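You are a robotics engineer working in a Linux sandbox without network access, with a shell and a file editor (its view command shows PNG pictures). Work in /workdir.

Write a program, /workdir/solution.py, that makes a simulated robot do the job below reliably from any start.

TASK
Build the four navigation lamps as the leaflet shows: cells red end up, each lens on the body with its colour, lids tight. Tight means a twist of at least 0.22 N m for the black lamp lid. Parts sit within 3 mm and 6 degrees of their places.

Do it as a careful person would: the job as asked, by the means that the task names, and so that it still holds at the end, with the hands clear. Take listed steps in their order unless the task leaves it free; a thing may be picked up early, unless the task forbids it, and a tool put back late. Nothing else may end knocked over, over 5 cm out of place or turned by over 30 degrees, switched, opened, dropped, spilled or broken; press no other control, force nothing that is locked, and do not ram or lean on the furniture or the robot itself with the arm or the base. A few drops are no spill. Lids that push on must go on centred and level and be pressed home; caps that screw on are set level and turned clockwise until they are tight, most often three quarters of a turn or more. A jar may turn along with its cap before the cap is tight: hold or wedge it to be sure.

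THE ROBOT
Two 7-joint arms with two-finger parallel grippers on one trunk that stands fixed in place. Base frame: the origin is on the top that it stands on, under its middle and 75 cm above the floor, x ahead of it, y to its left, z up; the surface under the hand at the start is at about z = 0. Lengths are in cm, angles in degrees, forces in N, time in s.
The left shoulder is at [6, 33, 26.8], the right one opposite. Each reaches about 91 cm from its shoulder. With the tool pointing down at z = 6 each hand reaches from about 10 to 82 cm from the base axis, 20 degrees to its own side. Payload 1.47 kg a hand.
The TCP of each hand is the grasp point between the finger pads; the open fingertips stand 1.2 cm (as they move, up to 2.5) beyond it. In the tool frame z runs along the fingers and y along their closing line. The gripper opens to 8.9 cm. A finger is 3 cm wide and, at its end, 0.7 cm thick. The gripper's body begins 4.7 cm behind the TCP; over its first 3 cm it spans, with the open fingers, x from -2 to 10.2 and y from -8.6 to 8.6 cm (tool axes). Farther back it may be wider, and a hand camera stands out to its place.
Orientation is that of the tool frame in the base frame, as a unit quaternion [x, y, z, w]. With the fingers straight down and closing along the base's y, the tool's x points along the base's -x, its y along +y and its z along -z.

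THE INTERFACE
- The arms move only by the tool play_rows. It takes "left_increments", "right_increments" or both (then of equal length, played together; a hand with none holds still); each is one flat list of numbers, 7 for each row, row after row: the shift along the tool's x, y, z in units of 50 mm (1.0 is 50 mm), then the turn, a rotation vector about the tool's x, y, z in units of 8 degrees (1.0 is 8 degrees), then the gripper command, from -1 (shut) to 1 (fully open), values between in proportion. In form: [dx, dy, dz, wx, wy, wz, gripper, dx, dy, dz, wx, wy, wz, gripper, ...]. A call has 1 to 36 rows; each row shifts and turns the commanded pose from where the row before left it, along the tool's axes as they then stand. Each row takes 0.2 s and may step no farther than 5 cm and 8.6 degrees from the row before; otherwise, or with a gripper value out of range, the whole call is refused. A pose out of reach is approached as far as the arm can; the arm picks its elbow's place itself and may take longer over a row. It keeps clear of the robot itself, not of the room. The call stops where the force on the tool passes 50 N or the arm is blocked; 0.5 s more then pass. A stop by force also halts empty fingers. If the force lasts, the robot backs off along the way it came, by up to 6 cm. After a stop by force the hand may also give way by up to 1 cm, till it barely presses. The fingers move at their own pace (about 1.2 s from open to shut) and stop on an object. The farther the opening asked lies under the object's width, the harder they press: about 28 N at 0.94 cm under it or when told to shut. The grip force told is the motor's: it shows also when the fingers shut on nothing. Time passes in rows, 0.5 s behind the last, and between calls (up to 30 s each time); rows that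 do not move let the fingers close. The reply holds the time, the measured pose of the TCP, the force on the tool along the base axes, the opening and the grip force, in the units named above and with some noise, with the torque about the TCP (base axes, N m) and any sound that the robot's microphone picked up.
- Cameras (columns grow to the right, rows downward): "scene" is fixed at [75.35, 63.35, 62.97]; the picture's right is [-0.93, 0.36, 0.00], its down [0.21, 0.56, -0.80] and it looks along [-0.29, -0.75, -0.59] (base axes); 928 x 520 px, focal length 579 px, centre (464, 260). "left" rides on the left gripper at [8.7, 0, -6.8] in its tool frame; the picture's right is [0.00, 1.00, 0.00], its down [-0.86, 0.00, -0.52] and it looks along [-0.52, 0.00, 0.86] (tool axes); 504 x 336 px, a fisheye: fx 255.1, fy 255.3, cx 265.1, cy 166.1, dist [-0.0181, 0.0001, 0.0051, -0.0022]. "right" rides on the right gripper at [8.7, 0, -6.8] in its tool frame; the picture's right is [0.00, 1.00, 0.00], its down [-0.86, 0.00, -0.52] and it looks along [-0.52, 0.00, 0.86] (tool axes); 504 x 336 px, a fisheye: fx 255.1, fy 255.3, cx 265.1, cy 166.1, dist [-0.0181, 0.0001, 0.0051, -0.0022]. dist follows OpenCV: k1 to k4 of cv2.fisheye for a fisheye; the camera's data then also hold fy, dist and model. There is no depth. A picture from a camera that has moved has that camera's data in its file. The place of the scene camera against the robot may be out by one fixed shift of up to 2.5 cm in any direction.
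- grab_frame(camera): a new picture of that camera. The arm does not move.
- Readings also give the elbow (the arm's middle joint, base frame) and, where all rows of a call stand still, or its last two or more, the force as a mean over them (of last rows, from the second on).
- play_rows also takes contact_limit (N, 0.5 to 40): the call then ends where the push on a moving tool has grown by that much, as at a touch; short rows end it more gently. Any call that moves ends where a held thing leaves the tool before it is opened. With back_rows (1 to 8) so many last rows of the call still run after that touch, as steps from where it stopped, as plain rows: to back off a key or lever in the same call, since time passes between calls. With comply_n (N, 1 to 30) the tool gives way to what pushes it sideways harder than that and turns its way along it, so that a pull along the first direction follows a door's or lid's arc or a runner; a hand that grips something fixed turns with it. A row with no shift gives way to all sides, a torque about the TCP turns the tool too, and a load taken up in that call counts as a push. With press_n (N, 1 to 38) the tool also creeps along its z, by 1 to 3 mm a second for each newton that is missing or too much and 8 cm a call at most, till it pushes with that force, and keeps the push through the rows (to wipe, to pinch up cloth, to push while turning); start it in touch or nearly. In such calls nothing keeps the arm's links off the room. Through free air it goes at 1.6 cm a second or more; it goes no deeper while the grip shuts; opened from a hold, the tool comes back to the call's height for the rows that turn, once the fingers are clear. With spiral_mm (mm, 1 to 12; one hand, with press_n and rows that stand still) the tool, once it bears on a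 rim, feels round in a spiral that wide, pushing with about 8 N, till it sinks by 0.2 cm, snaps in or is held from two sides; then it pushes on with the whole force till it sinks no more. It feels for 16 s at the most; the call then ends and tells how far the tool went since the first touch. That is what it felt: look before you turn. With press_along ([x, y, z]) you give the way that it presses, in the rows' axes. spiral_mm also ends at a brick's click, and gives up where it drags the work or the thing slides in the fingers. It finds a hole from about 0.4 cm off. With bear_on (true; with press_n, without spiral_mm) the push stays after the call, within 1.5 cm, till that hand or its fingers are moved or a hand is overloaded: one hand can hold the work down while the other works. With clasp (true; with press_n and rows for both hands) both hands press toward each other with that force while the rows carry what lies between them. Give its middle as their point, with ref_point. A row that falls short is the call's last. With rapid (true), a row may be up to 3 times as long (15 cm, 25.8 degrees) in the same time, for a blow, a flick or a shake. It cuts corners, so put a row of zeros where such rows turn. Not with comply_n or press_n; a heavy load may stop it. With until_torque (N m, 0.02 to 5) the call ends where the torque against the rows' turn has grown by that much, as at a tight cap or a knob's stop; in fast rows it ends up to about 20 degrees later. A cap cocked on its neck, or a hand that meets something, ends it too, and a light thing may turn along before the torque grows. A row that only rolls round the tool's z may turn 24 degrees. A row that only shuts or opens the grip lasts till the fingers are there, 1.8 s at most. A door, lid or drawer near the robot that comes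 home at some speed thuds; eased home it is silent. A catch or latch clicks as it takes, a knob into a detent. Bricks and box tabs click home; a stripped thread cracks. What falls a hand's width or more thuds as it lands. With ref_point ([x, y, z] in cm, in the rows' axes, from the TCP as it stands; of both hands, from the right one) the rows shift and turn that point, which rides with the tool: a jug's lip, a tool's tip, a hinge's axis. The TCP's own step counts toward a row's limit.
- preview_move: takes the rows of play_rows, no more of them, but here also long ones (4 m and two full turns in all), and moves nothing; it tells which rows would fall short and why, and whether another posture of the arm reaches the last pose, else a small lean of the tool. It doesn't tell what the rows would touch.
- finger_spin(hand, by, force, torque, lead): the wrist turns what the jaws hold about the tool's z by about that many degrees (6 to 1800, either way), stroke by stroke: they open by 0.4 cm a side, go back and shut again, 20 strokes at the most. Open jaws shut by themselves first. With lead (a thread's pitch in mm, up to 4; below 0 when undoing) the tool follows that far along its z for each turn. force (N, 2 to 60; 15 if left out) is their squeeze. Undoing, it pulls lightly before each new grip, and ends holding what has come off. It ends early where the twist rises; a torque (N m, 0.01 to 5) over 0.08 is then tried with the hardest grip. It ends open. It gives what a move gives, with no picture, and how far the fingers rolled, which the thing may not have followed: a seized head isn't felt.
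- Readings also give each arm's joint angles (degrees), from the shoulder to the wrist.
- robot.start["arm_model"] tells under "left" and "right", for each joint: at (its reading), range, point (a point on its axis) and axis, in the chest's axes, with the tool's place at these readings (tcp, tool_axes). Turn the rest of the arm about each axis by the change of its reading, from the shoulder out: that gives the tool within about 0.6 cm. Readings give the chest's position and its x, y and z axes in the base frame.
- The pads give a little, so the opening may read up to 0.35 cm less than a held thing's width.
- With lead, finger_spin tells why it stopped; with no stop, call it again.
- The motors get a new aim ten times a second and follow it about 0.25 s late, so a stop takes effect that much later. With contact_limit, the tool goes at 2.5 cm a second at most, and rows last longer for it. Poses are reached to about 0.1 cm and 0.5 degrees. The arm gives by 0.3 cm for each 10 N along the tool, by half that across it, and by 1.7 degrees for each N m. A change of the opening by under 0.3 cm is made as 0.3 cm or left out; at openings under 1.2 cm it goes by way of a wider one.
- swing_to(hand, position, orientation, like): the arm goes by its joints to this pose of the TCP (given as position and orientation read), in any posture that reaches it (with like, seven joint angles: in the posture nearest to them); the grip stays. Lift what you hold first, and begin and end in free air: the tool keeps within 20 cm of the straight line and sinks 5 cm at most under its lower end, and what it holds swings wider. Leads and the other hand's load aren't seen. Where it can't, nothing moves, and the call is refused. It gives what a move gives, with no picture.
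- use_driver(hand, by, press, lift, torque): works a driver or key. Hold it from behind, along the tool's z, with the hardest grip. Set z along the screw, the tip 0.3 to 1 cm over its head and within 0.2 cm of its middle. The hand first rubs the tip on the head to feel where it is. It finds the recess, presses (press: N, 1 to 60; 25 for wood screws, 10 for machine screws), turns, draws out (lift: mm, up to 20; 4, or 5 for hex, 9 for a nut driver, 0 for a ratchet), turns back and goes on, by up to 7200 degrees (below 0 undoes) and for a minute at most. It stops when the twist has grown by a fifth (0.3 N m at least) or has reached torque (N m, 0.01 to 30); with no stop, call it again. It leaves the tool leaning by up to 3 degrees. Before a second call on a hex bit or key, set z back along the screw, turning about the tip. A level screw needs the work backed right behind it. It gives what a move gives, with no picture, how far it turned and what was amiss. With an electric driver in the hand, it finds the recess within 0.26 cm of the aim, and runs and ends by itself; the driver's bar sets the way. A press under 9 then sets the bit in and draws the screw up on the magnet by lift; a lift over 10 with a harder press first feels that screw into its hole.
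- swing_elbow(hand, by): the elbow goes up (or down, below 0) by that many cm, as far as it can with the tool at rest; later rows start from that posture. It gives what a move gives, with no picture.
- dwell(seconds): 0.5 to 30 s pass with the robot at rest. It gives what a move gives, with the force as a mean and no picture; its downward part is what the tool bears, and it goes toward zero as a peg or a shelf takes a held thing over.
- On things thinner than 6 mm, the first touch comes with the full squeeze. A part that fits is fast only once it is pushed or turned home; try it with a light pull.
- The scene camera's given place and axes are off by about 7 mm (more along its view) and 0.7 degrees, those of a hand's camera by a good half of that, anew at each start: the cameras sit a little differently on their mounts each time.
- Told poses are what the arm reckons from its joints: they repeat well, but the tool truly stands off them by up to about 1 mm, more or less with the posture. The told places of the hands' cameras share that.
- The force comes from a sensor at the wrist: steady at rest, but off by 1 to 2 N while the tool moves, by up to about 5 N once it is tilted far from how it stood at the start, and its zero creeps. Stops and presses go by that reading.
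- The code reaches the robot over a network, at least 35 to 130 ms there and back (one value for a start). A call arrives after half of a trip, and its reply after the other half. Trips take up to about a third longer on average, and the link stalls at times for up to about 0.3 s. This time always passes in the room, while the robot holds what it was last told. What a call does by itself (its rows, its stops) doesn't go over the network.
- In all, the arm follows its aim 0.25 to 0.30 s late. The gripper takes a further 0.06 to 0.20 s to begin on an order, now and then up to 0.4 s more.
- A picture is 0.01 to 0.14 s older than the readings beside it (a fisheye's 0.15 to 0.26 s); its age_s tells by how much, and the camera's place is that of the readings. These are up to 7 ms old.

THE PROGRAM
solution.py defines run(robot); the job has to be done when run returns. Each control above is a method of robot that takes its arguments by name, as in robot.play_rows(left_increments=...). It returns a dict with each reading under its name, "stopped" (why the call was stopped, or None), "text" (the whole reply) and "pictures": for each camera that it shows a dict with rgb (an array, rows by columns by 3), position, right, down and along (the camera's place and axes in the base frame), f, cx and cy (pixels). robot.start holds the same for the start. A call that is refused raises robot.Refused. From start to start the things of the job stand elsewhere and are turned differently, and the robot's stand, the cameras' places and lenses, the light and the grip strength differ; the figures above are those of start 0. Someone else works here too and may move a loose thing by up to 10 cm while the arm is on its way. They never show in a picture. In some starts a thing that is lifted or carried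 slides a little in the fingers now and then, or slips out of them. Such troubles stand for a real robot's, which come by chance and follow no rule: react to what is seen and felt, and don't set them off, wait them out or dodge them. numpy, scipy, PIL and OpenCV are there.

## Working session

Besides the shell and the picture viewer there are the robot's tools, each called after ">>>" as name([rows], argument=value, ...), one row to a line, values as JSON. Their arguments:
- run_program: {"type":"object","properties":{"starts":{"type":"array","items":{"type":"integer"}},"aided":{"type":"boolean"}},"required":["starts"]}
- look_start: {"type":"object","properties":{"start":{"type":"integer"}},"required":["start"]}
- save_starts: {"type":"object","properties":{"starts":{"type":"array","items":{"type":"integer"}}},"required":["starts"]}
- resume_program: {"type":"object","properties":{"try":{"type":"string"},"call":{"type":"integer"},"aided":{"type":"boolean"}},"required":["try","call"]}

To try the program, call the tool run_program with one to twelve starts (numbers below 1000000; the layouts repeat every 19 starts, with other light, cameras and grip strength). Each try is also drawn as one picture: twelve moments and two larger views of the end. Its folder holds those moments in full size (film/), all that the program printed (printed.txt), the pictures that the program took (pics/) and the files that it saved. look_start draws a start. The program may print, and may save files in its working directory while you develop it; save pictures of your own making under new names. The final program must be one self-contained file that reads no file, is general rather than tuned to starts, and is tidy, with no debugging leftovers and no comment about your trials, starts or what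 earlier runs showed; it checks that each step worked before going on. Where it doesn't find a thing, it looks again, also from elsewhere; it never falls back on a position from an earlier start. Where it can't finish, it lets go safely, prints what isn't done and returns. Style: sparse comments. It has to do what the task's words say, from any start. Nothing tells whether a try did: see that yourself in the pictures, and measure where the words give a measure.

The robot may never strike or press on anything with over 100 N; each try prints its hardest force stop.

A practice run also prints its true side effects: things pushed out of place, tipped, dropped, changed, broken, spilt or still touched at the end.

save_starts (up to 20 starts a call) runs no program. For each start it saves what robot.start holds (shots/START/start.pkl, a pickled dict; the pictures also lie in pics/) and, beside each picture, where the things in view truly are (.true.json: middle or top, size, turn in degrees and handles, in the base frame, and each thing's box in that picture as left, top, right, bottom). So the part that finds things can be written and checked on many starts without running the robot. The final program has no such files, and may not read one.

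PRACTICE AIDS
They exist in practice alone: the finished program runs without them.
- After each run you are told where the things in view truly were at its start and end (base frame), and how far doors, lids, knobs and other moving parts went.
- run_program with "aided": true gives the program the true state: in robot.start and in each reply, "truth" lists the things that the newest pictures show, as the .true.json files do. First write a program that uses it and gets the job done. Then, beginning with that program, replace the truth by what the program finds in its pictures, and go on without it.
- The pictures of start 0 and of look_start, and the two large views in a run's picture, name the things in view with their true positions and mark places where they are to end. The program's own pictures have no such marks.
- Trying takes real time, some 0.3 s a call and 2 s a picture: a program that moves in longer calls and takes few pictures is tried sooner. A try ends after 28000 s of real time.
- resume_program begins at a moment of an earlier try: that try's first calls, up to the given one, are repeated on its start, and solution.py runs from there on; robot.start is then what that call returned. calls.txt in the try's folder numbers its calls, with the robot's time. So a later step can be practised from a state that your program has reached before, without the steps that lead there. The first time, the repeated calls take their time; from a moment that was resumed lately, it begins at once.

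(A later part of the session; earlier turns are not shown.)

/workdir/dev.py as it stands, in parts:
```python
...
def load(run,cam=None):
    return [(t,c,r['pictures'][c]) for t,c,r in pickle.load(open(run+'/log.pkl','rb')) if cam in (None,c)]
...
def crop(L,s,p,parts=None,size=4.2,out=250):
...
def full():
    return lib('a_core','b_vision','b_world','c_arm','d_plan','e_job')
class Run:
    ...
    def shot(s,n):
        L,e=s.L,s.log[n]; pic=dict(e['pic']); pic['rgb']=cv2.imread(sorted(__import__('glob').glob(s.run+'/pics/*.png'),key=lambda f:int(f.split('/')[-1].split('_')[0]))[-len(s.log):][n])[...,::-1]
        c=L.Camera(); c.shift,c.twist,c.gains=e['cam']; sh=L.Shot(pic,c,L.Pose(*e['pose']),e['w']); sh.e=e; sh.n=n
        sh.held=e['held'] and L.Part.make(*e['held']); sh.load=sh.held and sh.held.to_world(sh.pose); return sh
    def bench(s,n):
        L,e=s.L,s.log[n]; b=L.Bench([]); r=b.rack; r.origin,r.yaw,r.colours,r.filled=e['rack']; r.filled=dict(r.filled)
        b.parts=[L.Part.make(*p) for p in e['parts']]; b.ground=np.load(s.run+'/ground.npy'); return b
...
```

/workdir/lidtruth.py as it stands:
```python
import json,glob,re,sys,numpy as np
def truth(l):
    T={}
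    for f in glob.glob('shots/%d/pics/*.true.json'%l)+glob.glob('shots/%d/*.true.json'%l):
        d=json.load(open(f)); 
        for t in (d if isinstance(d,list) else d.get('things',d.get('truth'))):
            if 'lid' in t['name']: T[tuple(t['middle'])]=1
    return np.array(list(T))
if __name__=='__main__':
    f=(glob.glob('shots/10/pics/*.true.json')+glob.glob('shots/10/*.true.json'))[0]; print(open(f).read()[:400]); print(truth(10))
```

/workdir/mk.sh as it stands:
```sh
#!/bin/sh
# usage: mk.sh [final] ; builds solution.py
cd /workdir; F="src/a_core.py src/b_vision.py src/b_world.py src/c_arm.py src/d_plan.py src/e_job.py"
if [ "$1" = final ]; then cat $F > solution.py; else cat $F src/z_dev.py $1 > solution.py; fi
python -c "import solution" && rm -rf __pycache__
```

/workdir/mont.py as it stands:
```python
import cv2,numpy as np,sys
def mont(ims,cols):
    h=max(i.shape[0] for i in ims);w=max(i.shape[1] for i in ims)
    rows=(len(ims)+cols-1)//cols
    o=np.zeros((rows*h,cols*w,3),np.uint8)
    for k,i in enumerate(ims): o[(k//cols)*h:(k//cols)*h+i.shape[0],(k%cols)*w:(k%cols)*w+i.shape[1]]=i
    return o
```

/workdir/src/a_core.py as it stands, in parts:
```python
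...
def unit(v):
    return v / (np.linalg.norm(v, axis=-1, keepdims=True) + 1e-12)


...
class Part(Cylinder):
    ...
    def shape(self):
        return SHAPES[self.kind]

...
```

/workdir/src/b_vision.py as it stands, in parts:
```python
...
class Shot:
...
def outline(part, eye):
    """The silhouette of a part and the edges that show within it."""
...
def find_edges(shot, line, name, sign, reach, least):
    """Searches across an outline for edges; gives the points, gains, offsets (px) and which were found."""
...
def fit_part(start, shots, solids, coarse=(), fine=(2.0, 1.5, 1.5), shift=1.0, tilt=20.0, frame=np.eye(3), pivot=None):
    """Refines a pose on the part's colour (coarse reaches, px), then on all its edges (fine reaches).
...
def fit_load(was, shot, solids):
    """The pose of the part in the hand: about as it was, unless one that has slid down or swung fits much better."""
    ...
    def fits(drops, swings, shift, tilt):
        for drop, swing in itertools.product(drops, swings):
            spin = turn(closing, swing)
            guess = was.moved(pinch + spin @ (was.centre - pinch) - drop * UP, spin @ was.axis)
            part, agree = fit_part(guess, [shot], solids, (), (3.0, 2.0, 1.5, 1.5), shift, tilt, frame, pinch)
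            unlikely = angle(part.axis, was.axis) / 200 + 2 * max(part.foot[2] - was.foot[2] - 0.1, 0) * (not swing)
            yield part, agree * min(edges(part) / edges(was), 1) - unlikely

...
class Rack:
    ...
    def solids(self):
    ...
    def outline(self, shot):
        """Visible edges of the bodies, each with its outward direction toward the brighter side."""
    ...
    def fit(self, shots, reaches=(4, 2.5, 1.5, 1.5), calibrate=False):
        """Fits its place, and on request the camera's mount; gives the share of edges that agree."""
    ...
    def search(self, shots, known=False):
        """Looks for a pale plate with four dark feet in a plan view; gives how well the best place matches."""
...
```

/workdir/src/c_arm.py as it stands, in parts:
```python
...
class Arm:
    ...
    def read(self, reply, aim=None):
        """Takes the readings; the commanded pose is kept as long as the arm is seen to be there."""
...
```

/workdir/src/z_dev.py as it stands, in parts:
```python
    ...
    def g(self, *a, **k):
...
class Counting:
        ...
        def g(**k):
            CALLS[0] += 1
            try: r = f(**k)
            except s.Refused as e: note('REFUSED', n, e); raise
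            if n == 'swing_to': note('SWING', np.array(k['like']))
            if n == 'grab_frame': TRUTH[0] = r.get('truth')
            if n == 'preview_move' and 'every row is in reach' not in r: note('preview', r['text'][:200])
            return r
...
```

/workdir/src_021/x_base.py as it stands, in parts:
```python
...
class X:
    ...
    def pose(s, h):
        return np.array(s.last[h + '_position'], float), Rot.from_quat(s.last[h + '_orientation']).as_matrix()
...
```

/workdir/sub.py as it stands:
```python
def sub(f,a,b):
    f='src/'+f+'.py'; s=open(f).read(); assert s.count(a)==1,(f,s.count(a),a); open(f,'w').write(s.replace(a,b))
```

```bash
cd /workdir && sed -i "s/t\['middle'\]/t['centre']/; s/if 'lid' in t\['name'\]/if 'lamp lid' in t['name']/" lidtruth.py && python lidtruth.py | tail -5; python - <<'EOF'
import pickle,numpy as np,glob,cv2
for r in ['028_start238','028_start243','028_start239','028_start234']:
    L=pickle.load(open('runs/%s/log.pkl'%r,'rb'))
    for side in ('left','right'):
        e=[x for x in L if x['side']==side][-1]; s,t,g=e['cam']; print(r,side,np.round(s,3),np.round(np.degrees(cv2.Rodrigues(t)[0].ravel()),2), np.round(e['pic']['f'],1), np.round(e['pic']['cx'],1))
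EOF
cat dev.py | head -50
```

```text
{"time_s": 0.0, "things": [{"name": "lamp rack", "centre": [56.0, 7.5, 5.5], "size": [23.0, 21.0, 11.0], "yaw": 90.0, "tilt": 0, "foot_top_z": [0.0, 11.0], "box": [401, 204, 560, 341]}, {"name": "blue cell", "centre": [60.0, -26.5, 3.4], "size": [1.4, 1.4, 5.0], "yaw": 90.0, "tilt": 0, "foot_top_z": [0.9, 5.9], "box": [407, 159, 415, 177]}, {"name": "blue cell", "centre": [69.1, -20.7, 2.5], "size
[]
028_start238 left [ 0.243 -0.156  1.579] [-0.41  0.54 -0.08] 255.1 265.1
028_start238 right [ 0.014  0.214 -0.106] [ 0.05 -0.38 -0.08] 255.1 265.1
028_start243 left [-0.172  0.179  0.177] [ 0.12 -0.35  0.25] 255.1 265.1
028_start243 right [ 0.011 -0.197  0.077] [-0.26  0.4   0.2 ] 255.1 265.1
028_start239 left [ 0.573  0.161 -0.352] [-0.89 -0.08 -0.04] 255.1 265.1
028_start239 right [-0.308 -0.121  0.054] [ 0.18 -0.2   0.14] 255.1 265.1
028_start234 left [0.531 0.146 0.023] [-0.07 -0.13  0.53] 255.1 265.1
028_start234 right [ 0.456 -0.126 -0.708] [-0.12 -0.13 -0.1 ] 255.1 265.1
import numpy as np, cv2, pickle
from scipy.spatial.transform import Rotation as Rot
from mont import mont
class V:
    def __init__(s,pic,cal=np.zeros(6)):
        s.rgb=pic['rgb']; s.p0=np.array(pic['position'],float)
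        R=np.c_[pic['right'],pic['down'],pic['along']]; u,_,vt=np.linalg.svd(R); s.R0=u@vt
        s.f=np.array([pic['f'],pic.get('fy',pic['f'])]); s.c=np.array([pic['cx'],pic['cy']]); s.k=pic.get('dist'); s.set(cal)
    def set(s,cal):
        s.p=s.p0+s.R0@cal[:3]; s.R=s.R0@Rot.from_rotvec(cal[3:6]).as_matrix()
    def proj(s,P):
        q=(P-s.p)@s.R
        if s.k is None: return q[...,:2]/q[...,2:]*s.f+s.c
        r=np.hypot(q[...,0],q[...,1])+1e-12; t=np.arctan2(r,q[...,2]); t2=t*t; k=s.k
        d=t*(1+t2*(k[0]+t2*(k[1]+t2*(k[2]+t2*k[3]))))
        return q[...,:2]*(d/r)[...,None]*s.f+s.c
    def ortho(s,x0,x1,y0,y1,z,res=20):
        X,Y=np.meshgrid(np.arange(x0,x1,1/res),np.arange(y0,y1,1/res),indexing='ij')
        uv=s.proj(np.stack([X,Y,np.full_like(X,z)],-1)).astype(np.float32)
        return cv2.remap(s.rgb,uv[...,0],uv[...,1],cv2.INTER_CUBIC)
def load(run,cam=None):
    return [(t,c,r['pictures'][c]) for t,c,r in pickle.load(open(run+'/log.pkl','rb')) if cam in (None,c)]
from scipy.optimize import least_squares
from scipy.ndimage import gaussian_filter1d
def samp(img,uv):
    sh=uv.shape[:-1]; uv=uv.reshape(-1,1,2).astype(np.float32)
    from scipy.ndimage import map_coordinates
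    return map_coordinates(img,[uv[:,0,1],uv[:,0,0]],order=1,mode='nearest').reshape(sh)
def edge(v,img,P,T,O,reach,sign):
    uv=v.proj(P); t=v.proj(P+.01*T)-uv; n=np.c_[t[:,1],-t[:,0]]; n/=np.linalg.norm(n,axis=1)[:,None]+1e-12
    n*=np.sign(((v.proj(P+.01*O)-uv)*n).sum(1))[:,None]
    s=np.arange(-reach-2,reach+2.01,.25)
    pr=samp(img,uv[:,None]+s[None,:,None]*n[:,None]); g=gaussian_filter1d(pr,2.5,axis=1,order=1)*4
    g=np.abs(g) if sign==0 else g*sign
    k=8+np.argmax(g[:,8:-8],1); i=np.arange(len(k))
    a,b,c=g[i,k-1],g[i,k],g[i,k+1]; ok=(b>a)&(b>c)
    d=s[k]+.25*np.clip(.5*(a-c)/(a-2*b+c-1e-9),-1,1)
    ok&=(uv[:,0]>30)&(uv[:,0]<498)&(uv[:,1]>4)&(uv[:,1]<210)
    return uv+d[:,None]*n,n,b*ok
def circ(c,r,n=24):
    a=np.arange(n)*2*np.pi/n; o=np.c_[np.cos(a),np.sin(a),0*a]
    return c+r*o,np.c_[-o[:,1],o[:,0],0*a],o
def lib(*files):
    import types,sys
    m=types.ModuleType('L'); sys.modules['L']=m
    exec(compile(''.join(open('src/'+f+'.py').read() for f in files),'lib','exec'),m.__dict__); return m
def shots_from(L,run,cam,camera,tags=None,w=8.9):
    Rc=np.c_[[0,1,0],[-.8562,0,-.5168],[-.5168,0,.8562]]; o=[]
    for t,c,p in load(run,cam):
        if tags is None or t in tags:
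```

```bash
cd /workdir && cat > push_t.py <<'EOF'
import glob,re,sys,collections
H=collections.defaultdict(collections.Counter)
for r in [r for a in sys.argv[1:] for r in sorted(glob.glob('runs/%s*'%a))]:
    try: T=open(r+'/notes.txt').read().split('\n')
    except: continue
    per=[]
    for l in T:
        m=re.search(r'>work_in \(\w+ \((\w+)',l)
        if m: k=m.group(1); n=0
        if '>push_home' in l: n+=1
        if '<work_in' in l:
            H[k][n if 'True' in l else -n]+=1
            if n>3: per.append((k,n))
    if per: print(r[5:],per)
for k in H: print(k,sorted(H[k].items()))
EOF
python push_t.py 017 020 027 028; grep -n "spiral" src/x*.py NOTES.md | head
```

```text
017_start5 [('ring', 5)]
020_start26 [('lid', 4)]
020_start36 [('cell', 16), ('lid', 4)]
020_start37 [('lid', 4)]
020_start48 [('lid', 6)]
028_start236 [('ring', 4)]
028_start238 [('lid', 10), ('lid', 6), ('lid', 12)]
028_start243 [('lid', 6), ('lid', 4)]
cell [(-16, 1), (1, 350), (2, 2)]
ring [(1, 147), (2, 24), (3, 3), (4, 1), (5, 1)]
lens [(1, 174), (2, 2)]
lid [(1, 155), (2, 12), (4, 4), (6, 3), (10, 1), (12, 1)]
```

```bash
cd /workdir && for r in runs/01[5-9]* runs/020* runs/027* runs/028*; do if [ -f $r/notes.txt ]; then grep -H "left the tool" $r/notes.txt | sed -E 's/J \[[^]]*\]//; s/runs\///; s/\/notes.txt//; s/stopped in.*//' | cut -c1-130; fi; done; ls runs | sed 's/_start.*//' | uniq -c | tail -14; cat src/x_drop.py
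```

```text
020_start21:   #190 r t313 P[56.3, -20.74, 19.06] y-149 l0 err [  6.93 -10.49   0.04] w 0.00 F [-0.3  0.1  0.4]  
020_start21:   #382 l t585 P[62.1, 14.49, 14.99] y174 l0 err [ 2.77 23.81 -0.12] w 1.44 F [ 0.1 -0.1  0.2]  
027_start210:   #421 l t700 P[52.35, 16.79, 15.83] y-125 l0 err [-0.75 20.28  0.73] w 1.68 F [ 0.4 -0.3  0.2]  
028_start243:   #179 r t290 P[49.94, -26.56, 10.85] y-165 l0 err [  5.98 -23.96  -8.07] w 0.00 F [ 1.  -0.2 -0.6]  
      1 015
      1 016
     12 017
      1 018
      1 019
     12 020
      8 021
      6 022
     10 023
     10 024
      1 025
      1 026
     12 027
      8 028

import random
_lineup = Job.line_up
DROP = dict(rng=None, left=0)
def line_up(self, arm, seat):
    if DROP['rng'] is None:
        DROP['rng'] = rng = random.Random(int(self.robot.start['pictures']['left']['rgb'].astype(int).sum()))
        DROP['at'] = set(rng.sample(range(0, 8), 1) + rng.sample(range(8, 12), 1) + rng.sample(range(12, 16), 1) + rng.sample(range(16, 20), 1))
    rng = DROP['rng']
    yaw = next(seatings(self.bench, arm, seat), None)
    if len(self.rack.filled) in DROP['at'] and yaw is not None:
        DROP['at'].discard(len(self.rack.filled))
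        goal = cruising(holding(arm.held, seat_point(self.rack, seat), yaw), arm.held)
        poses = arm.path(self.route(arm, goal))
        k = len(poses) - 1 if rng.random() < 0.25 else rng.randint(1, len(poses) - 3)
        rows = arm.rows(poses[:k + 1]); arm.opening = 2 * arm.held.radius + 1.0
        rows += arm.rows((poses + poses[-1:] * 4)[k:k + 4])
        arm.play(rows[-36:]); arm.grip(0.0)
        note('>DROPPED', arm.held.kind, brief(arm.pose), 'seat', seat_point(self.rack, seat))
        self.still_held(arm)
        return None
    return _lineup(self, arm, seat)
Job.line_up = line_up
```

```bash
cd /workdir && cat jt.py; python jt.py 028_start243 620 901 | cut -c1-130 | awk 'NR%2==0' | head -70
```

```text
import re,sys
run,a,b=sys.argv[1],float(sys.argv[2]),float(sys.argv[3]); prev=None
for l in open('runs/%s/notes.txt'%run):
    m=re.search(r'#(\d+) ([lr]) t(\d+) (P\[.*?\] y\S+ l\d+).*J (\[.*?\])',l)
    if m and a<=float(m.group(3))<=b:
        j=eval(m.group(5))
        if prev is None or prev[0]!=m.group(2) or max(abs(x-y) for x,y in zip(j[:4],prev[1]))>6: print(m.group(1),m.group(2),m.group(3),m.group(4),j); prev=(m.group(2),j[:4])
    if 'SWING' in l and prev and a<=t<=b: print(l.strip())
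    if m: t=float(m.group(3))
395 l 633 P[38.26, 38.86, 15.11] y125 l0 [-4, -21, -6, 151, -2, 49, -62]
398 l 635 P[38.15, 38.88, 16.56] y125 l0 [10, -25, -20, 150, -10, 53, -56]
401 l 641 P[38.18, 38.84, 3.44] y-165 l0 [0, -2, -9, 158, -1, 23, 5]
SWING [  6.92  -7.96 -18.03 157.77  -5.07  29.78   8.32]
SWING [ 30.41 -10.06 -43.   157.53 -13.71  30.47  14.58]
409 l 652 P[54.52, 7.84, 15.14] y-75 l0 [25, 18, 1, 105, 0, 55, 132]
436 l 682 P[54.47, 7.92, 12.43] y-67 l1 [30, 21, -3, 106, 1, 52, 139]
441 l 692 P[54.59, 7.85, 12.41] y-67 l0 [32, 21, -6, 106, 2, 52, 138]
446 l 702 P[54.63, 7.91, 12.39] y-137 l0 [24, 21, 3, 106, -1, 52, 71]
SWING [   3.47   19.76   26.71  104.75  -10.09   58.01 -121.58]
454 l 726 P[54.41, 7.89, 16.62] y24 l0 [27, 17, 0, 104, 0, 58, -128]
457 l 733 P[46.63, 38.87, 8.35] y180 l2 [4, 2, -13, 141, 1, 34, -9]
464 l 740 P[46.62, 38.8, 16.6] y-180 l0 [4, -6, -12, 135, -1, 51, -6]
465 l 742 P[46.68, 38.81, 16.6] y180 l0 [-4, -6, -4, 134, 0, 51, -7]
466 l 743 P[46.68, 38.81, 16.64] y-180 l0 [21, -7, -29, 135, -5, 51, -4]
471 l 753 P[43.89, -3.77, 12.76] y6 l0 [11, 21, 36, 111, -15, 52, -119]
476 l 763 P[43.94, -3.74, 12.4] y-12 l0 [7, 22, 40, 111, -18, 52, -134]
481 l 774 P[43.98, -3.76, 12.23] y-12 l0 [6, 23, 40, 111, -18, 52, -134]
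485 l 806 P[43.98, -3.79, 12.28] y159 l0 [30, 18, 15, 112, -6, 49, 28]
492 l 815 P[58.59, 20.07, 8.13] y165 l2 [8, 23, 5, 112, -2, 43, 0]
515 l 843 P[44.38, 8.22, 12.72] y6 l0 [12, 6, 20, 128, -2, 46, -139]
520 l 854 P[44.42, 8.22, 12.36] y-1 l0 [10, 6, 22, 128, -3, 46, -145]
525 l 864 P[44.49, 8.23, 12.39] y-1 l0 [9, 6, 23, 128, -3, 45, -145]
533 l 901 P[32.07, 42.05, 26.98] y-161 l0 [-1, -42, -13, 144, -9, 76, 9]
```

```bash
cd /workdir && python - <<'EOF'
import cv2,numpy as np
fs=['00_0s','09_627s','10_818s','11_901s']
ims=[cv2.imread('runs/028_start243/film/%s.png'%f) for f in fs]
print(ims[0].shape)
h,w=ims[0].shape[:2]
c=[im[0:int(h*.75),int(w*.4):] for im in ims]
cv2.imwrite('v/a.png',np.vstack([np.hstack(c[:2]),np.hstack(c[2:])]))
EOF
```

```text
(400, 640, 3)
```

View /workdir/v/a.png

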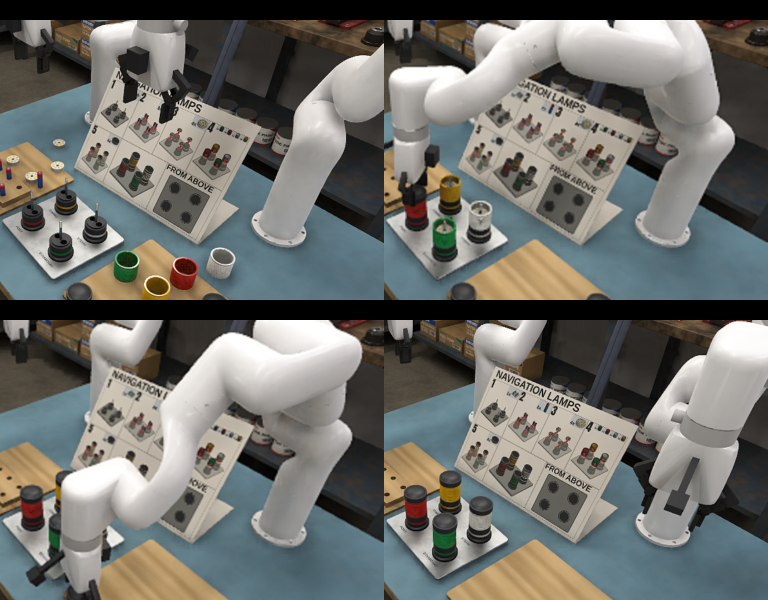

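```bash
cd /workdir && cat hold_t.py | head -30; sed -n 50,90p dev.py
```

```text
import sys,glob; from dev import *
L=full(); np.set_printoptions(precision=2,suppress=True,linewidth=150); E={}
for run in sorted(glob.glob('runs/%s_start*'%sys.argv[1])):
    R=Run(L,run); g=R.log
    for n in range(3,len(g)):
        if g[n]['held'] and g[n]['tag'] in ('line_up','set_down') and not g[n-1]['held']:
            s=R.shot(n); b=R.bench(n); was=s.load; s.load=None; now=L.fit_load(was,s,b.solids())
            T=[t for t in g[n]['truth'] if was.kind in t['name'] and 'board' not in t['name']]
            t=min(T,key=lambda t:np.linalg.norm(t['centre']-now.centre)) if T else None
            c=np.array(t['centre'])-(0,0,{'lid':.3,'cell':.05,'ring':.05}.get(was.kind,0)) if t else np.zeros(3)
            F=np.c_[s.pose.axes[:,0],s.pose.axes[:,1],L.UP]
            ok=np.linalg.norm(c-now.centre)<2
            if ok and abs(s.pose.axes[2,2])>.99: E.setdefault(was.kind,[]).append(np.r_[(was.centre-c)@F,(now.centre-c)@F])
            if np.linalg.norm(now.foot-was.foot)>.2 or L.angle(now.axis,was.axis)>2.5 or (ok and np.linalg.norm(c-now.centre)>.28):
                print(run[14:],n,was.kind,'moved',(now.centre-was.centre)@F,'%.0f'%L.angle(now.axis,was.axis),'true',(c-was.centre)@F if ok else None,t and t['tilt'])
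for k,v in E.items(): v=np.array(v); v=v[abs(v[:,2]-np.median(v[:,2]))<.25]; print(k,len(v),'mean',v.mean(0),'sd',v.std(0))
        if tags is None or t in tags:
            v=V(p); R=v.R0@Rc.T; s=L.Shot(p,camera,(v.p0-R@[8.65,0,-6.75],R),w); s.tag=t; o.append(s)
    return o
def survey(L,run):
    log=pickle.load(open(run+'/log.pkl','rb')); cams={'left':L.Camera(),'right':L.Camera()}; out={'left':[],'right':[]}
    for e in log:
        s=L.Shot(e['pic'],cams[e['side']],e['pose'],e['w']); s.tag=e['tag']; s.truth=e.get('truth'); out[e['side']].append(s)
    return out
def draw(L,s,parts=(),scale=1,col=(0,255,255)):
    im=cv2.resize(np.ascontiguousarray(s.raw[...,::-1]).astype(np.uint8),None,fx=scale,fy=scale,interpolation=cv2.INTER_CUBIC)
    for p in parts:
        ln=L.outline(p,s.eye)
        for u,v in (s.project(ln[0])+.5)*scale-.5:
            if 0<=u<im.shape[1] and 0<=v<im.shape[0]: im[int(round(v))%im.shape[0],int(round(u))%im.shape[1]]=col
    return im
def calibrated(L,run):
    S=survey(L,run); racks={}
    for side,sh in S.items():
        r=L.Rack(); r.search([s for s in sh if s.tag=='survey']); R=[s for s in sh if s.tag=='rack']
        r.balance(R); r.fit(R+[sh[5]],(8,6,4,3,2,1.5,1.5),True); r.read_colours(R); racks[side]=r
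    return S,racks
def crop(L,s,p,parts=None,size=4.2,out=250):
    c=s.project(p.centre); h=size*s.focal[0]/np.linalg.norm(p.centre-s.eye); k=out/(2*h)
    M=np.array([[k,0,out/2-k*c[0]],[0,k,out/2-k*c[1]]])
    im=cv2.warpAffine(np.ascontiguousarray(s.raw[...,::-1]).astype(np.uint8),M,(out,out),flags=cv2.INTER_CUBIC)
    im=(255*(im/255.)**.75).astype(np.uint8)
    for q in ([p] if parts is None else parts):
        for u in s.project(L.outline(q,s.eye)[0]):
            u=M@np.r_[u,1]; cv2.circle(im,(int(u[0]*8),int(u[1]*8)),6,(255,0,255) if q.colour!='red' else (0,255,0),-1,cv2.LINE_AA,3)
    return im
def cached(L,run):
    S=survey(L,run); c=pickle.load(open(run+'/cal.pkl','rb')); racks={}
    for k in S:
        C=S[k][0].camera; r=racks[k]=L.Rack(); C.shift,C.twist,C.gains,r.origin,r.yaw,r.colours=c[k]
    return S,racks
def full():
    return lib('a_core','b_vision','b_world','c_arm','d_plan','e_job')
class Run:
    def __init__(s,L,run):
        s.L,s.run=L,run if '/' in run else 'runs/'+run; s.log=pickle.load(open(s.run+'/log.pkl','rb'))
    def shot(s,n):
```

```bash
cd /workdir && cat > lid3_t.py <<'EOF'
import sys,glob; from dev import *
L=full(); np.set_printoptions(precision=2,suppress=True,linewidth=150)
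R=Run(L,'028_start238'); g=R.log; ims=[]
idx=[n for n in range(3,len(g)) if g[n]['held'] and g[n]['held'][0]=='lid' and not g[n-1]['held']]
for n in idx:
  for m in (n,n+1):
    if not g[m]['held']: continue
    s=R.shot(m); b=R.bench(m); was=s.load; s.load=None
    at,axes=s.pose; closing=L.unit(axes[:,1]*(1,1,0)); F=np.c_[np.cross(closing,L.UP),closing,L.UP]
    o=[]
    for sh in ((.02,.06,.03),(.3,.06,.03),(.3,.06,.3),(.02,.06,.3)):
        p,a=L.fit_part(was,[s],b.solids(),(),(4,3,2,1.5,1.5),sh,(.6,.3,.01),F); o.append('%s %.2f'%((p.centre-was.centre)@np.c_[axes[:,0],axes[:,1],L.UP],a))
    print(m,*o)
    if m==n: ims.append(crop(L,s,was,out=400))
cv2.imwrite('v/a.png',np.hstack(ims))
EOF
python lid3_t.py
```

```text
115 [-0.01  0.02  0.04] 0.27 [-0.15  0.09  0.02] 0.74 [-0.13  0.09  0.04] 0.74 [-0.    0.03  0.13] 0.48
116 [0.   0.01 0.  ] 0.52 [0.02 0.01 0.01] 0.50 [ 0.08 -0.01  0.05] 0.54 [0.   0.01 0.  ] 0.52
129 [-0.    0.03 -0.01] 0.24 [-0.19  0.11  0.02] 0.73 [-0.16  0.1   0.06] 0.71 [-0.    0.04  0.17] 0.44
130 [ 0.    0.   -0.02] 0.52 [ 0.04  0.   -0.01] 0.50 [-0.2   0.07 -0.15] 0.67 [-0.    0.   -0.03] 0.50
139 [-0.02  0.1   0.03] 0.78 [-0.06  0.1   0.01] 0.82 [-0.05  0.1   0.02] 0.80 [-0.01  0.1   0.05] 0.78
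144 [ 0.   -0.03 -0.01] 0.29 [-0.16  0.1   0.01] 0.72 [-0.    0.03  0.15] 0.46 [0.   0.03 0.15] 0.48
145 [ 0.01 -0.01 -0.01] 0.26 [-0.16  0.09  0.02] 0.64 [0.02 0.03 0.17] 0.46 [0.   0.04 0.15] 0.46
```

View /workdir/v/a.png

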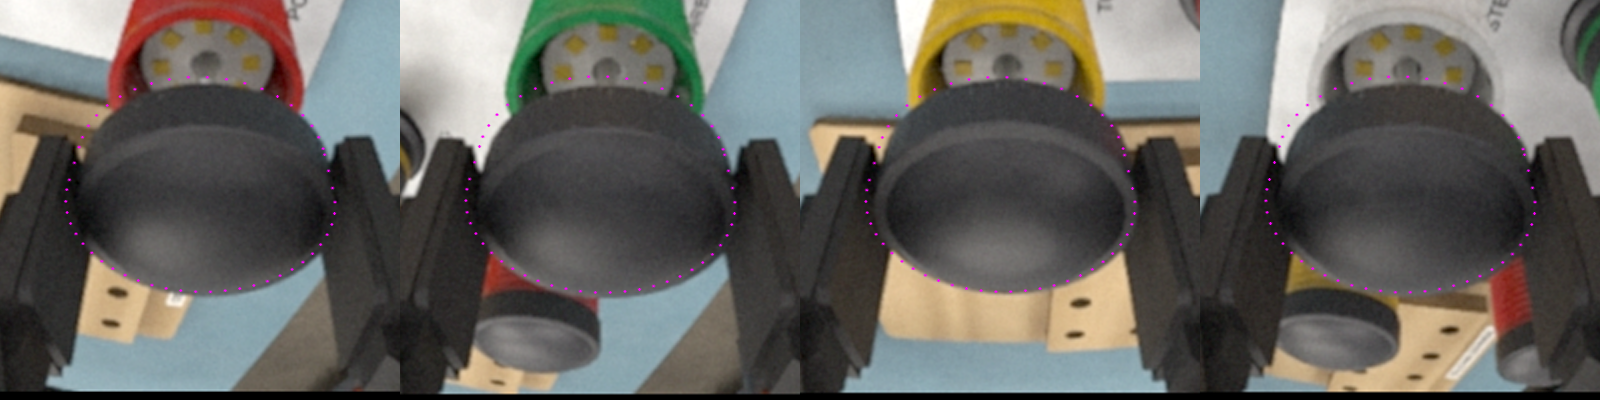

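```bash
cd /workdir && cat > foc_t.py <<'EOF'
import sys,glob; from dev import *
L=full(); np.set_printoptions(precision=2,suppress=True,linewidth=150)
for run in [r for a in sys.argv[1:] for r in sorted(glob.glob('runs/%s*'%a))]:
  R=Run(L,run); g=R.log
  for side in ('right','left'):
    idx=[n for n in range(len(g)) if g[n]['side']==side and g[n]['tag']=='survey']
    last=[n for n in range(len(g)) if g[n]['side']==side and g[n]['tag']!='survey'][0]
    cam=R.shot(last).camera; shots=[R.shot(n) for n in idx[-5:]]
    for s in shots: s.camera=cam
    f0=shots[0].focal.copy(); s0,t0=cam.shift.copy(),cam.twist.copy(); o=[]
    for k in (0.98,0.99,1,1.01,1.02):
        rack=R.bench(last).rack; rack.filled={}; cam.shift,cam.twist=s0.copy(),t0.copy()
        for s in shots: s.focal=f0*k
        a=rack.fit(shots,(4,3,2,1.5,1.5,1.5,1.5),True)
        off=np.concatenate([(lambda r:r[2][r[3]])(L.find_edges(s,rack.outline(s),'value',1,1.5,2.5)) for s in shots])
        o.append('%.2f/%.3f z%.2f oz%.2f'%(a,np.mean(np.minimum(abs(off),.7)),cam.shift[2],rack.origin[2]))
    print(run[5:],side[0],s0,*o,sep=' | ')
EOF
python foc_t.py 028_start238 028_start243 028_start234 028_start239
```

```text
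028_start238 | r | [ 0.01  0.21 -0.11] | 0.91/0.259 z0.35 oz0.02 | 0.93/0.218 z0.12 oz0.03 | 0.94/0.214 z-0.11 oz0.03 | 0.92/0.256 z-0.32 oz0.02 | 0.85/0.304 z-0.54 oz0.02
028_start238 | l | [ 0.24 -0.16  1.58] | 0.90/0.292 z1.99 oz0.03 | 0.94/0.240 z1.78 oz0.04 | 0.94/0.211 z1.58 oz0.04 | 0.94/0.226 z1.38 oz0.04 | 0.90/0.268 z1.17 oz0.05
028_start243 | r | [ 0.01 -0.2   0.08] | 0.87/0.320 z0.51 oz0.03 | 0.92/0.279 z0.29 oz0.03 | 0.92/0.260 z0.08 oz0.02 | 0.90/0.279 z-0.13 oz0.01 | 0.86/0.311 z-0.34 oz0.01
028_start243 | l | [-0.17  0.18  0.18] | 0.91/0.256 z0.63 oz0.12 | 0.93/0.210 z0.40 oz0.12 | 0.95/0.187 z0.18 oz0.13 | 0.94/0.198 z-0.04 oz0.13 | 0.92/0.235 z-0.25 oz0.13
028_start234 | r | [ 0.46 -0.13 -0.71] | 0.89/0.293 z-0.27 oz0.05 | 0.92/0.258 z-0.49 oz0.05 | 0.93/0.250 z-0.71 oz0.04 | 0.91/0.272 z-0.93 oz0.04 | 0.87/0.306 z-1.15 oz0.05
028_start234 | l | [0.53 0.15 0.02] | 0.91/0.242 z0.49 oz0.03 | 0.93/0.193 z0.26 oz0.04 | 0.94/0.172 z0.02 oz0.05 | 0.93/0.185 z-0.20 oz0.05 | 0.91/0.222 z-0.42 oz0.05
028_start239 | r | [-0.31 -0.12  0.05] | 0.92/0.250 z0.48 oz0.13 | 0.94/0.196 z0.27 oz0.13 | 0.94/0.176 z0.05 oz0.12 | 0.94/0.205 z-0.16 oz0.12 | 0.90/0.254 z-0.37 oz0.12
028_start239 | l | [ 0.57  0.16 -0.35] | 0.92/0.236 z0.10 oz0.05 | 0.94/0.184 z-0.12 oz0.05 | 0.95/0.156 z-0.35 oz0.06 | 0.95/0.165 z-0.58 oz0.06 | 0.94/0.204 z-0.81 oz0.06
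```

```bash
cd /workdir && cat > lid4_t.py <<'EOF'
import sys,glob,re; from dev import *
L=full(); np.set_printoptions(precision=2,suppress=True,linewidth=150); out=[]
for run in [r for a in sys.argv[1:] for r in sorted(glob.glob('runs/%s*'%a))]:
  R=Run(L,run); g=R.log; T=open(run+'/notes.txt').read().split('\n'); shot=None
  for l in T:
    m=re.search(r'#\d+ shot(\d+)',l)
    if m: shot=int(m.group(1))
    m=re.search(r'>work_in \(\w+ \((\w+)',l)
    if m: k=m.group(1); n=0; first=shot; aim=None
    if '>push_home' in l:
        n+=1
        if aim is None: aim=np.array(eval(re.search(r'P(\[.*?\])',l).group(1)))
    m=re.search(r'#\d+ [lr] t\d+ P(\[.*?\])',l)
    if m: at=np.array(eval(m.group(1)))
    if '<work_in True' in l and k in ('lid','ring'):
        s=R.shot(first); b=R.bench(first); was=s.load; s.load=None
        axes=s.pose.axes; closing=L.unit(axes[:,1]*(1,1,0)); F=np.c_[np.cross(closing,L.UP),closing,L.UP]; G=np.c_[axes[:,0],axes[:,1],L.UP]
        p0,a0=L.fit_part(was,[s],b.solids(),(),(3,2,1.5,1.5),(.02,.06,.03),(.6,.3,.01),F)
        p1,a1=L.fit_part(was,[s],b.solids(),(),(4,3,2,1.5,1.5),(.2,.06,.03),(.6,.3,.01),F)
        cur=L.fit_load(was,s,b.solids())
        out.append((k,run[5:],n,a0,a1,*((p1.centre-cur.centre)@G)[:2],*((aim-at)@G)[:2]))
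pickle.dump(out,open('/tmp/lid4.pkl','wb'))
for k in ('lid','ring'):
    o=[x for x in out if x[0]==k]; A=np.array([x[2:] for x in o])
    one=A[A[:,0]==1]; print(k,'one push',len(one),'a0 pct',np.percentile(one[:,1],[5,25,50]),'a1',np.percentile(one[:,2],[5,25,50]),'dx',np.percentile(one[:,3],[2,10,50,90,98]))
    for x in o:
        if x[2]>2 or abs(x[5])>.1: print(' ',x[1],x[2],np.array(x[3:]))
EOF
python lid4_t.py 020 027 028 | cut -c1-150
```

```text
lid one push 110 a0 pct [0.38 0.57 0.68] a1 [0.63 0.7  0.76] dx [-0.09 -0.07  0.01  0.1   0.13]
  020_start21 1 [ 0.54  0.83  0.13 -0.    0.11 -0.03]
  020_start21 1 [ 0.52  0.8   0.1   0.01  0.09 -0.  ]
  020_start21 1 [ 0.56  0.69  0.13  0.    0.17 -0.01]
  020_start21 1 [0.44 0.63 0.12 0.01 0.09 0.02]
  020_start26 4 [ 0.39  0.8  -0.12  0.03 -0.14  0.05]
  020_start36 4 [ 0.44  0.69 -0.09  0.04 -0.12  0.02]
  020_start37 4 [ 0.61  0.78 -0.06  0.01 -0.1   0.03]
  020_start48 6 [ 0.29  0.75 -0.18  0.14 -0.08  0.1 ]
  027_start217 1 [ 0.22  0.71  0.18 -0.01  0.21 -0.04]
  027_start217 1 [0.36 0.7  0.13 0.01 0.11 0.02]
  027_start219 1 [ 0.4   0.63  0.13  0.01  0.06 -0.02]
  027_start220 1 [0.33 0.74 0.15 0.   0.17 0.01]
  027_start220 1 [ 0.48  0.74  0.12 -0.    0.09  0.02]
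  028_start235 1 [ 0.47  0.77  0.11 -0.01  0.08 -0.03]
  028_start238 10 [ 0.27  0.74 -0.15  0.06 -0.19  0.04]
  028_start238 6 [ 0.26  0.73 -0.19  0.07 -0.18  0.05]
  028_start238 12 [ 0.33  0.7  -0.16  0.14 -0.21  0.2 ]
  028_start243 6 [ 0.5   0.74 -0.08  0.01 -0.09  0.12]
  028_start243 4 [ 0.5   0.7  -0.07  0.03 -0.1   0.08]
ring one push 107 a0 pct [0.55 0.65 0.68] a1 [0.59 0.65 0.68] dx [-0.06 -0.04 -0.01  0.03  0.08]
  020_start20 1 [ 0.56  0.73  0.13 -0.    0.1  -0.03]
  020_start29 3 [ 0.68  0.68 -0.01  0.    0.06 -0.04]
  020_start34 3 [ 0.28  0.71  0.17 -0.01  0.11  0.06]
  027_start219 1 [ 0.57  0.68  0.11 -0.01  0.03 -0.02]
  028_start234 2 [ 0.42  0.57  0.14  0.01  0.16 -0.  ]
  028_start235 3 [ 0.6   0.65  0.06 -0.01  0.17  0.03]
  028_start236 4 [ 0.56  0.59 -0.09  0.   -0.09 -0.06]
```

```bash
cd /workdir && python hold_t.py 027 | tail -12 | cut -c1-150; python - <<'EOF'
from sub import sub
sub('b_vision','''    now, agree = next(fits([0], [0], (0.02, 0.06, 0.03), (0.6, 0.3, 0.01)))
    for enough, margin, *freedom in ((0.85, 0.1, drops, [0], (0.02, 0.06, 0.3), (0.6, 2.0, 0.01)),
                                     (0.36, 0.2, drops[::2], (0, -12, 12, -25, 25), (0.4, 0.06, 0.3), (1.0, 10.0, 1.0))):
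        if agree < enough:
            other, better = max(fits(*freedom), key=lambda fit: fit[1])
''','''    now, agree = next(fits([0], [0], (0.02, 0.06, 0.03), (0.6, 0.3, 0.01)))
    slid = fits(drops, [0], (0.02, 0.06, 0.3), (0.6, 2.0, 0.01))
    rolled = fits([0], [0], (0.2, 0.06, 0.03), (0.6, 0.3, 0.01)) if was.kind != "cell" else ()
    swung = fits(drops[::2], (0, -12, 12, -25, 25), (0.4, 0.06, 0.3), (1.0, 10.0, 1.0))
    for enough, margin, others in ((0.85, 0.1, itertools.chain(slid, rolled)), (0.36, 0.2, swung)):
        if agree < enough:
            other, better = max(others, key=lambda fit: fit[1])
''')
sub('b_vision','(), (3.0, 2.0, 1.5, 1.5), shift, tilt, frame, pinch)','(), (4.0, 3.0, 2.0, 1.5, 1.5), shift, tilt, frame, pinch)')
sub('b_vision','unless one that has slid down or swung fits much better','unless one that has moved in the grip fits much better')
sub('c_arm','"left": (0, 62)','"left": (10, 62)')
EOF
echo; python hold_t.py 027 | tail -12 | cut -c1-150; python lid4_t.py 020 027 028 | cut -c1-150
```

```text
212 86 lens moved [ 0.28 -0.   -1.49] 1 true [ 0.43  0.01 -1.05] 3
215 125 lid moved [-0.    0.02 -0.37] 0 true None None
216 25 cell moved [-0.   -0.03 -0.72] 0 true [-0.05 -0.07  0.13] 2
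216 31 cell moved [-0.04  0.02  0.21] 1 true [-0.14 -0.04  0.08] 1
217 29 cell moved [-0.04  0.02 -0.4 ] 1 true [ 0.07  0.   -0.47] 1
217 124 lid moved [ 0.01 -0.02 -0.22] 2 true None None
217 129 lid moved [ 0.   -0.03 -0.38] 0 true None None
219 64 cell moved [-0.28 -0.05 -0.33] 1 true [ 0.1  -0.04  0.14] 0
220 111 lid moved [ 0.01 -0.04 -0.2 ] 2 true None None
cell 97 mean [ 0.01 -0.01 -0.02 -0.    0.01 -0.  ] sd [0.08 0.05 0.07 0.07 0.06 0.13]
ring 36 mean [0.01 0.   0.05 0.01 0.01 0.05] sd [0.07 0.05 0.07 0.07 0.07 0.06]
lens 27 mean [ 0.   -0.03  0.05 -0.   -0.04  0.06] sd [0.09 0.05 0.08 0.08 0.07 0.07]

211 50 cell moved [-0.05  0.03  0.2 ] 2 true [-0.06 -0.03  0.08] 2
212 86 lens moved [ 0.28 -0.   -1.5 ] 1 true [ 0.43  0.01 -1.05] 3
215 125 lid moved [-0.    0.02 -0.37] 0 true None None
216 25 cell moved [-0.02  0.01  0.22] 1 true [-0.05 -0.07  0.13] 2
216 31 cell moved [-0.05  0.02  0.21] 1 true [-0.14 -0.04  0.08] 1
217 29 cell moved [-0.04  0.03 -0.4 ] 1 true [ 0.07  0.   -0.47] 1
217 129 lid moved [ 0.   -0.03 -0.38] 0 true None None
219 64 cell moved [-0.28 -0.05 -0.33] 1 true [ 0.1  -0.04  0.14] 0
220 111 lid moved [ 0.01 -0.04 -0.2 ] 2 true None None
cell 97 mean [ 0.01 -0.01 -0.02 -0.    0.01  0.01] sd [0.08 0.05 0.07 0.07 0.06 0.07]
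ring 36 mean [0.01 0.   0.05 0.01 0.01 0.05] sd [0.07 0.05 0.07 0.07 0.07 0.06]
lens 27 mean [ 0.   -0.03  0.05 -0.01 -0.04  0.05] sd [0.09 0.05 0.08 0.08 0.07 0.07]
lid one push 110 a0 pct [0.38 0.57 0.68] a1 [0.63 0.7  0.76] dx [-0.06 -0.03  0.    0.08  0.13]
  020_start21 1 [ 0.54  0.83  0.13 -0.    0.11 -0.03]
  020_start21 1 [ 0.56  0.69  0.13  0.    0.17 -0.01]
  020_start21 1 [0.44 0.63 0.11 0.01 0.09 0.02]
  020_start26 4 [ 0.39  0.8   0.    0.   -0.14  0.05]
  020_start36 4 [ 0.44  0.69 -0.    0.   -0.12  0.02]
  020_start37 4 [ 0.61  0.78 -0.    0.   -0.1   0.03]
  020_start48 6 [ 0.29  0.75 -0.   -0.   -0.08  0.1 ]
  027_start219 1 [ 0.4   0.63  0.13  0.01  0.06 -0.02]
  027_start220 1 [0.33 0.74 0.16 0.   0.17 0.01]
  027_start220 1 [ 0.48  0.74  0.12 -0.    0.09  0.02]
  028_start238 10 [ 0.27  0.74  0.    0.   -0.19  0.04]
  028_start238 6 [ 0.26  0.73  0.   -0.   -0.18  0.05]
  028_start238 12 [ 0.33  0.7  -0.    0.   -0.21  0.2 ]
  028_start243 6 [ 0.5   0.74 -0.    0.   -0.09  0.12]
  028_start243 4 [ 0.5   0.7   0.   -0.   -0.1   0.08]
ring one push 107 a0 pct [0.55 0.65 0.68] a1 [0.59 0.65 0.68] dx [-0.06 -0.04 -0.01  0.03  0.07]
  020_start20 1 [ 0.56  0.73  0.13 -0.    0.1  -0.03]
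  020_start29 3 [ 0.68  0.68 -0.01  0.    0.06 -0.04]
  020_start34 3 [ 0.28  0.71 -0.    0.    0.11  0.06]
  028_start234 2 [ 0.42  0.57  0.14  0.01  0.16 -0.  ]
  028_start235 3 [ 0.6   0.65  0.06 -0.01  0.17  0.03]
  028_start236 4 [ 0.56  0.59 -0.09 -0.02 -0.09 -0.06]
```

```bash
cd /workdir; ./mk.sh src/x_drop.py
```

```text
(no output)
```

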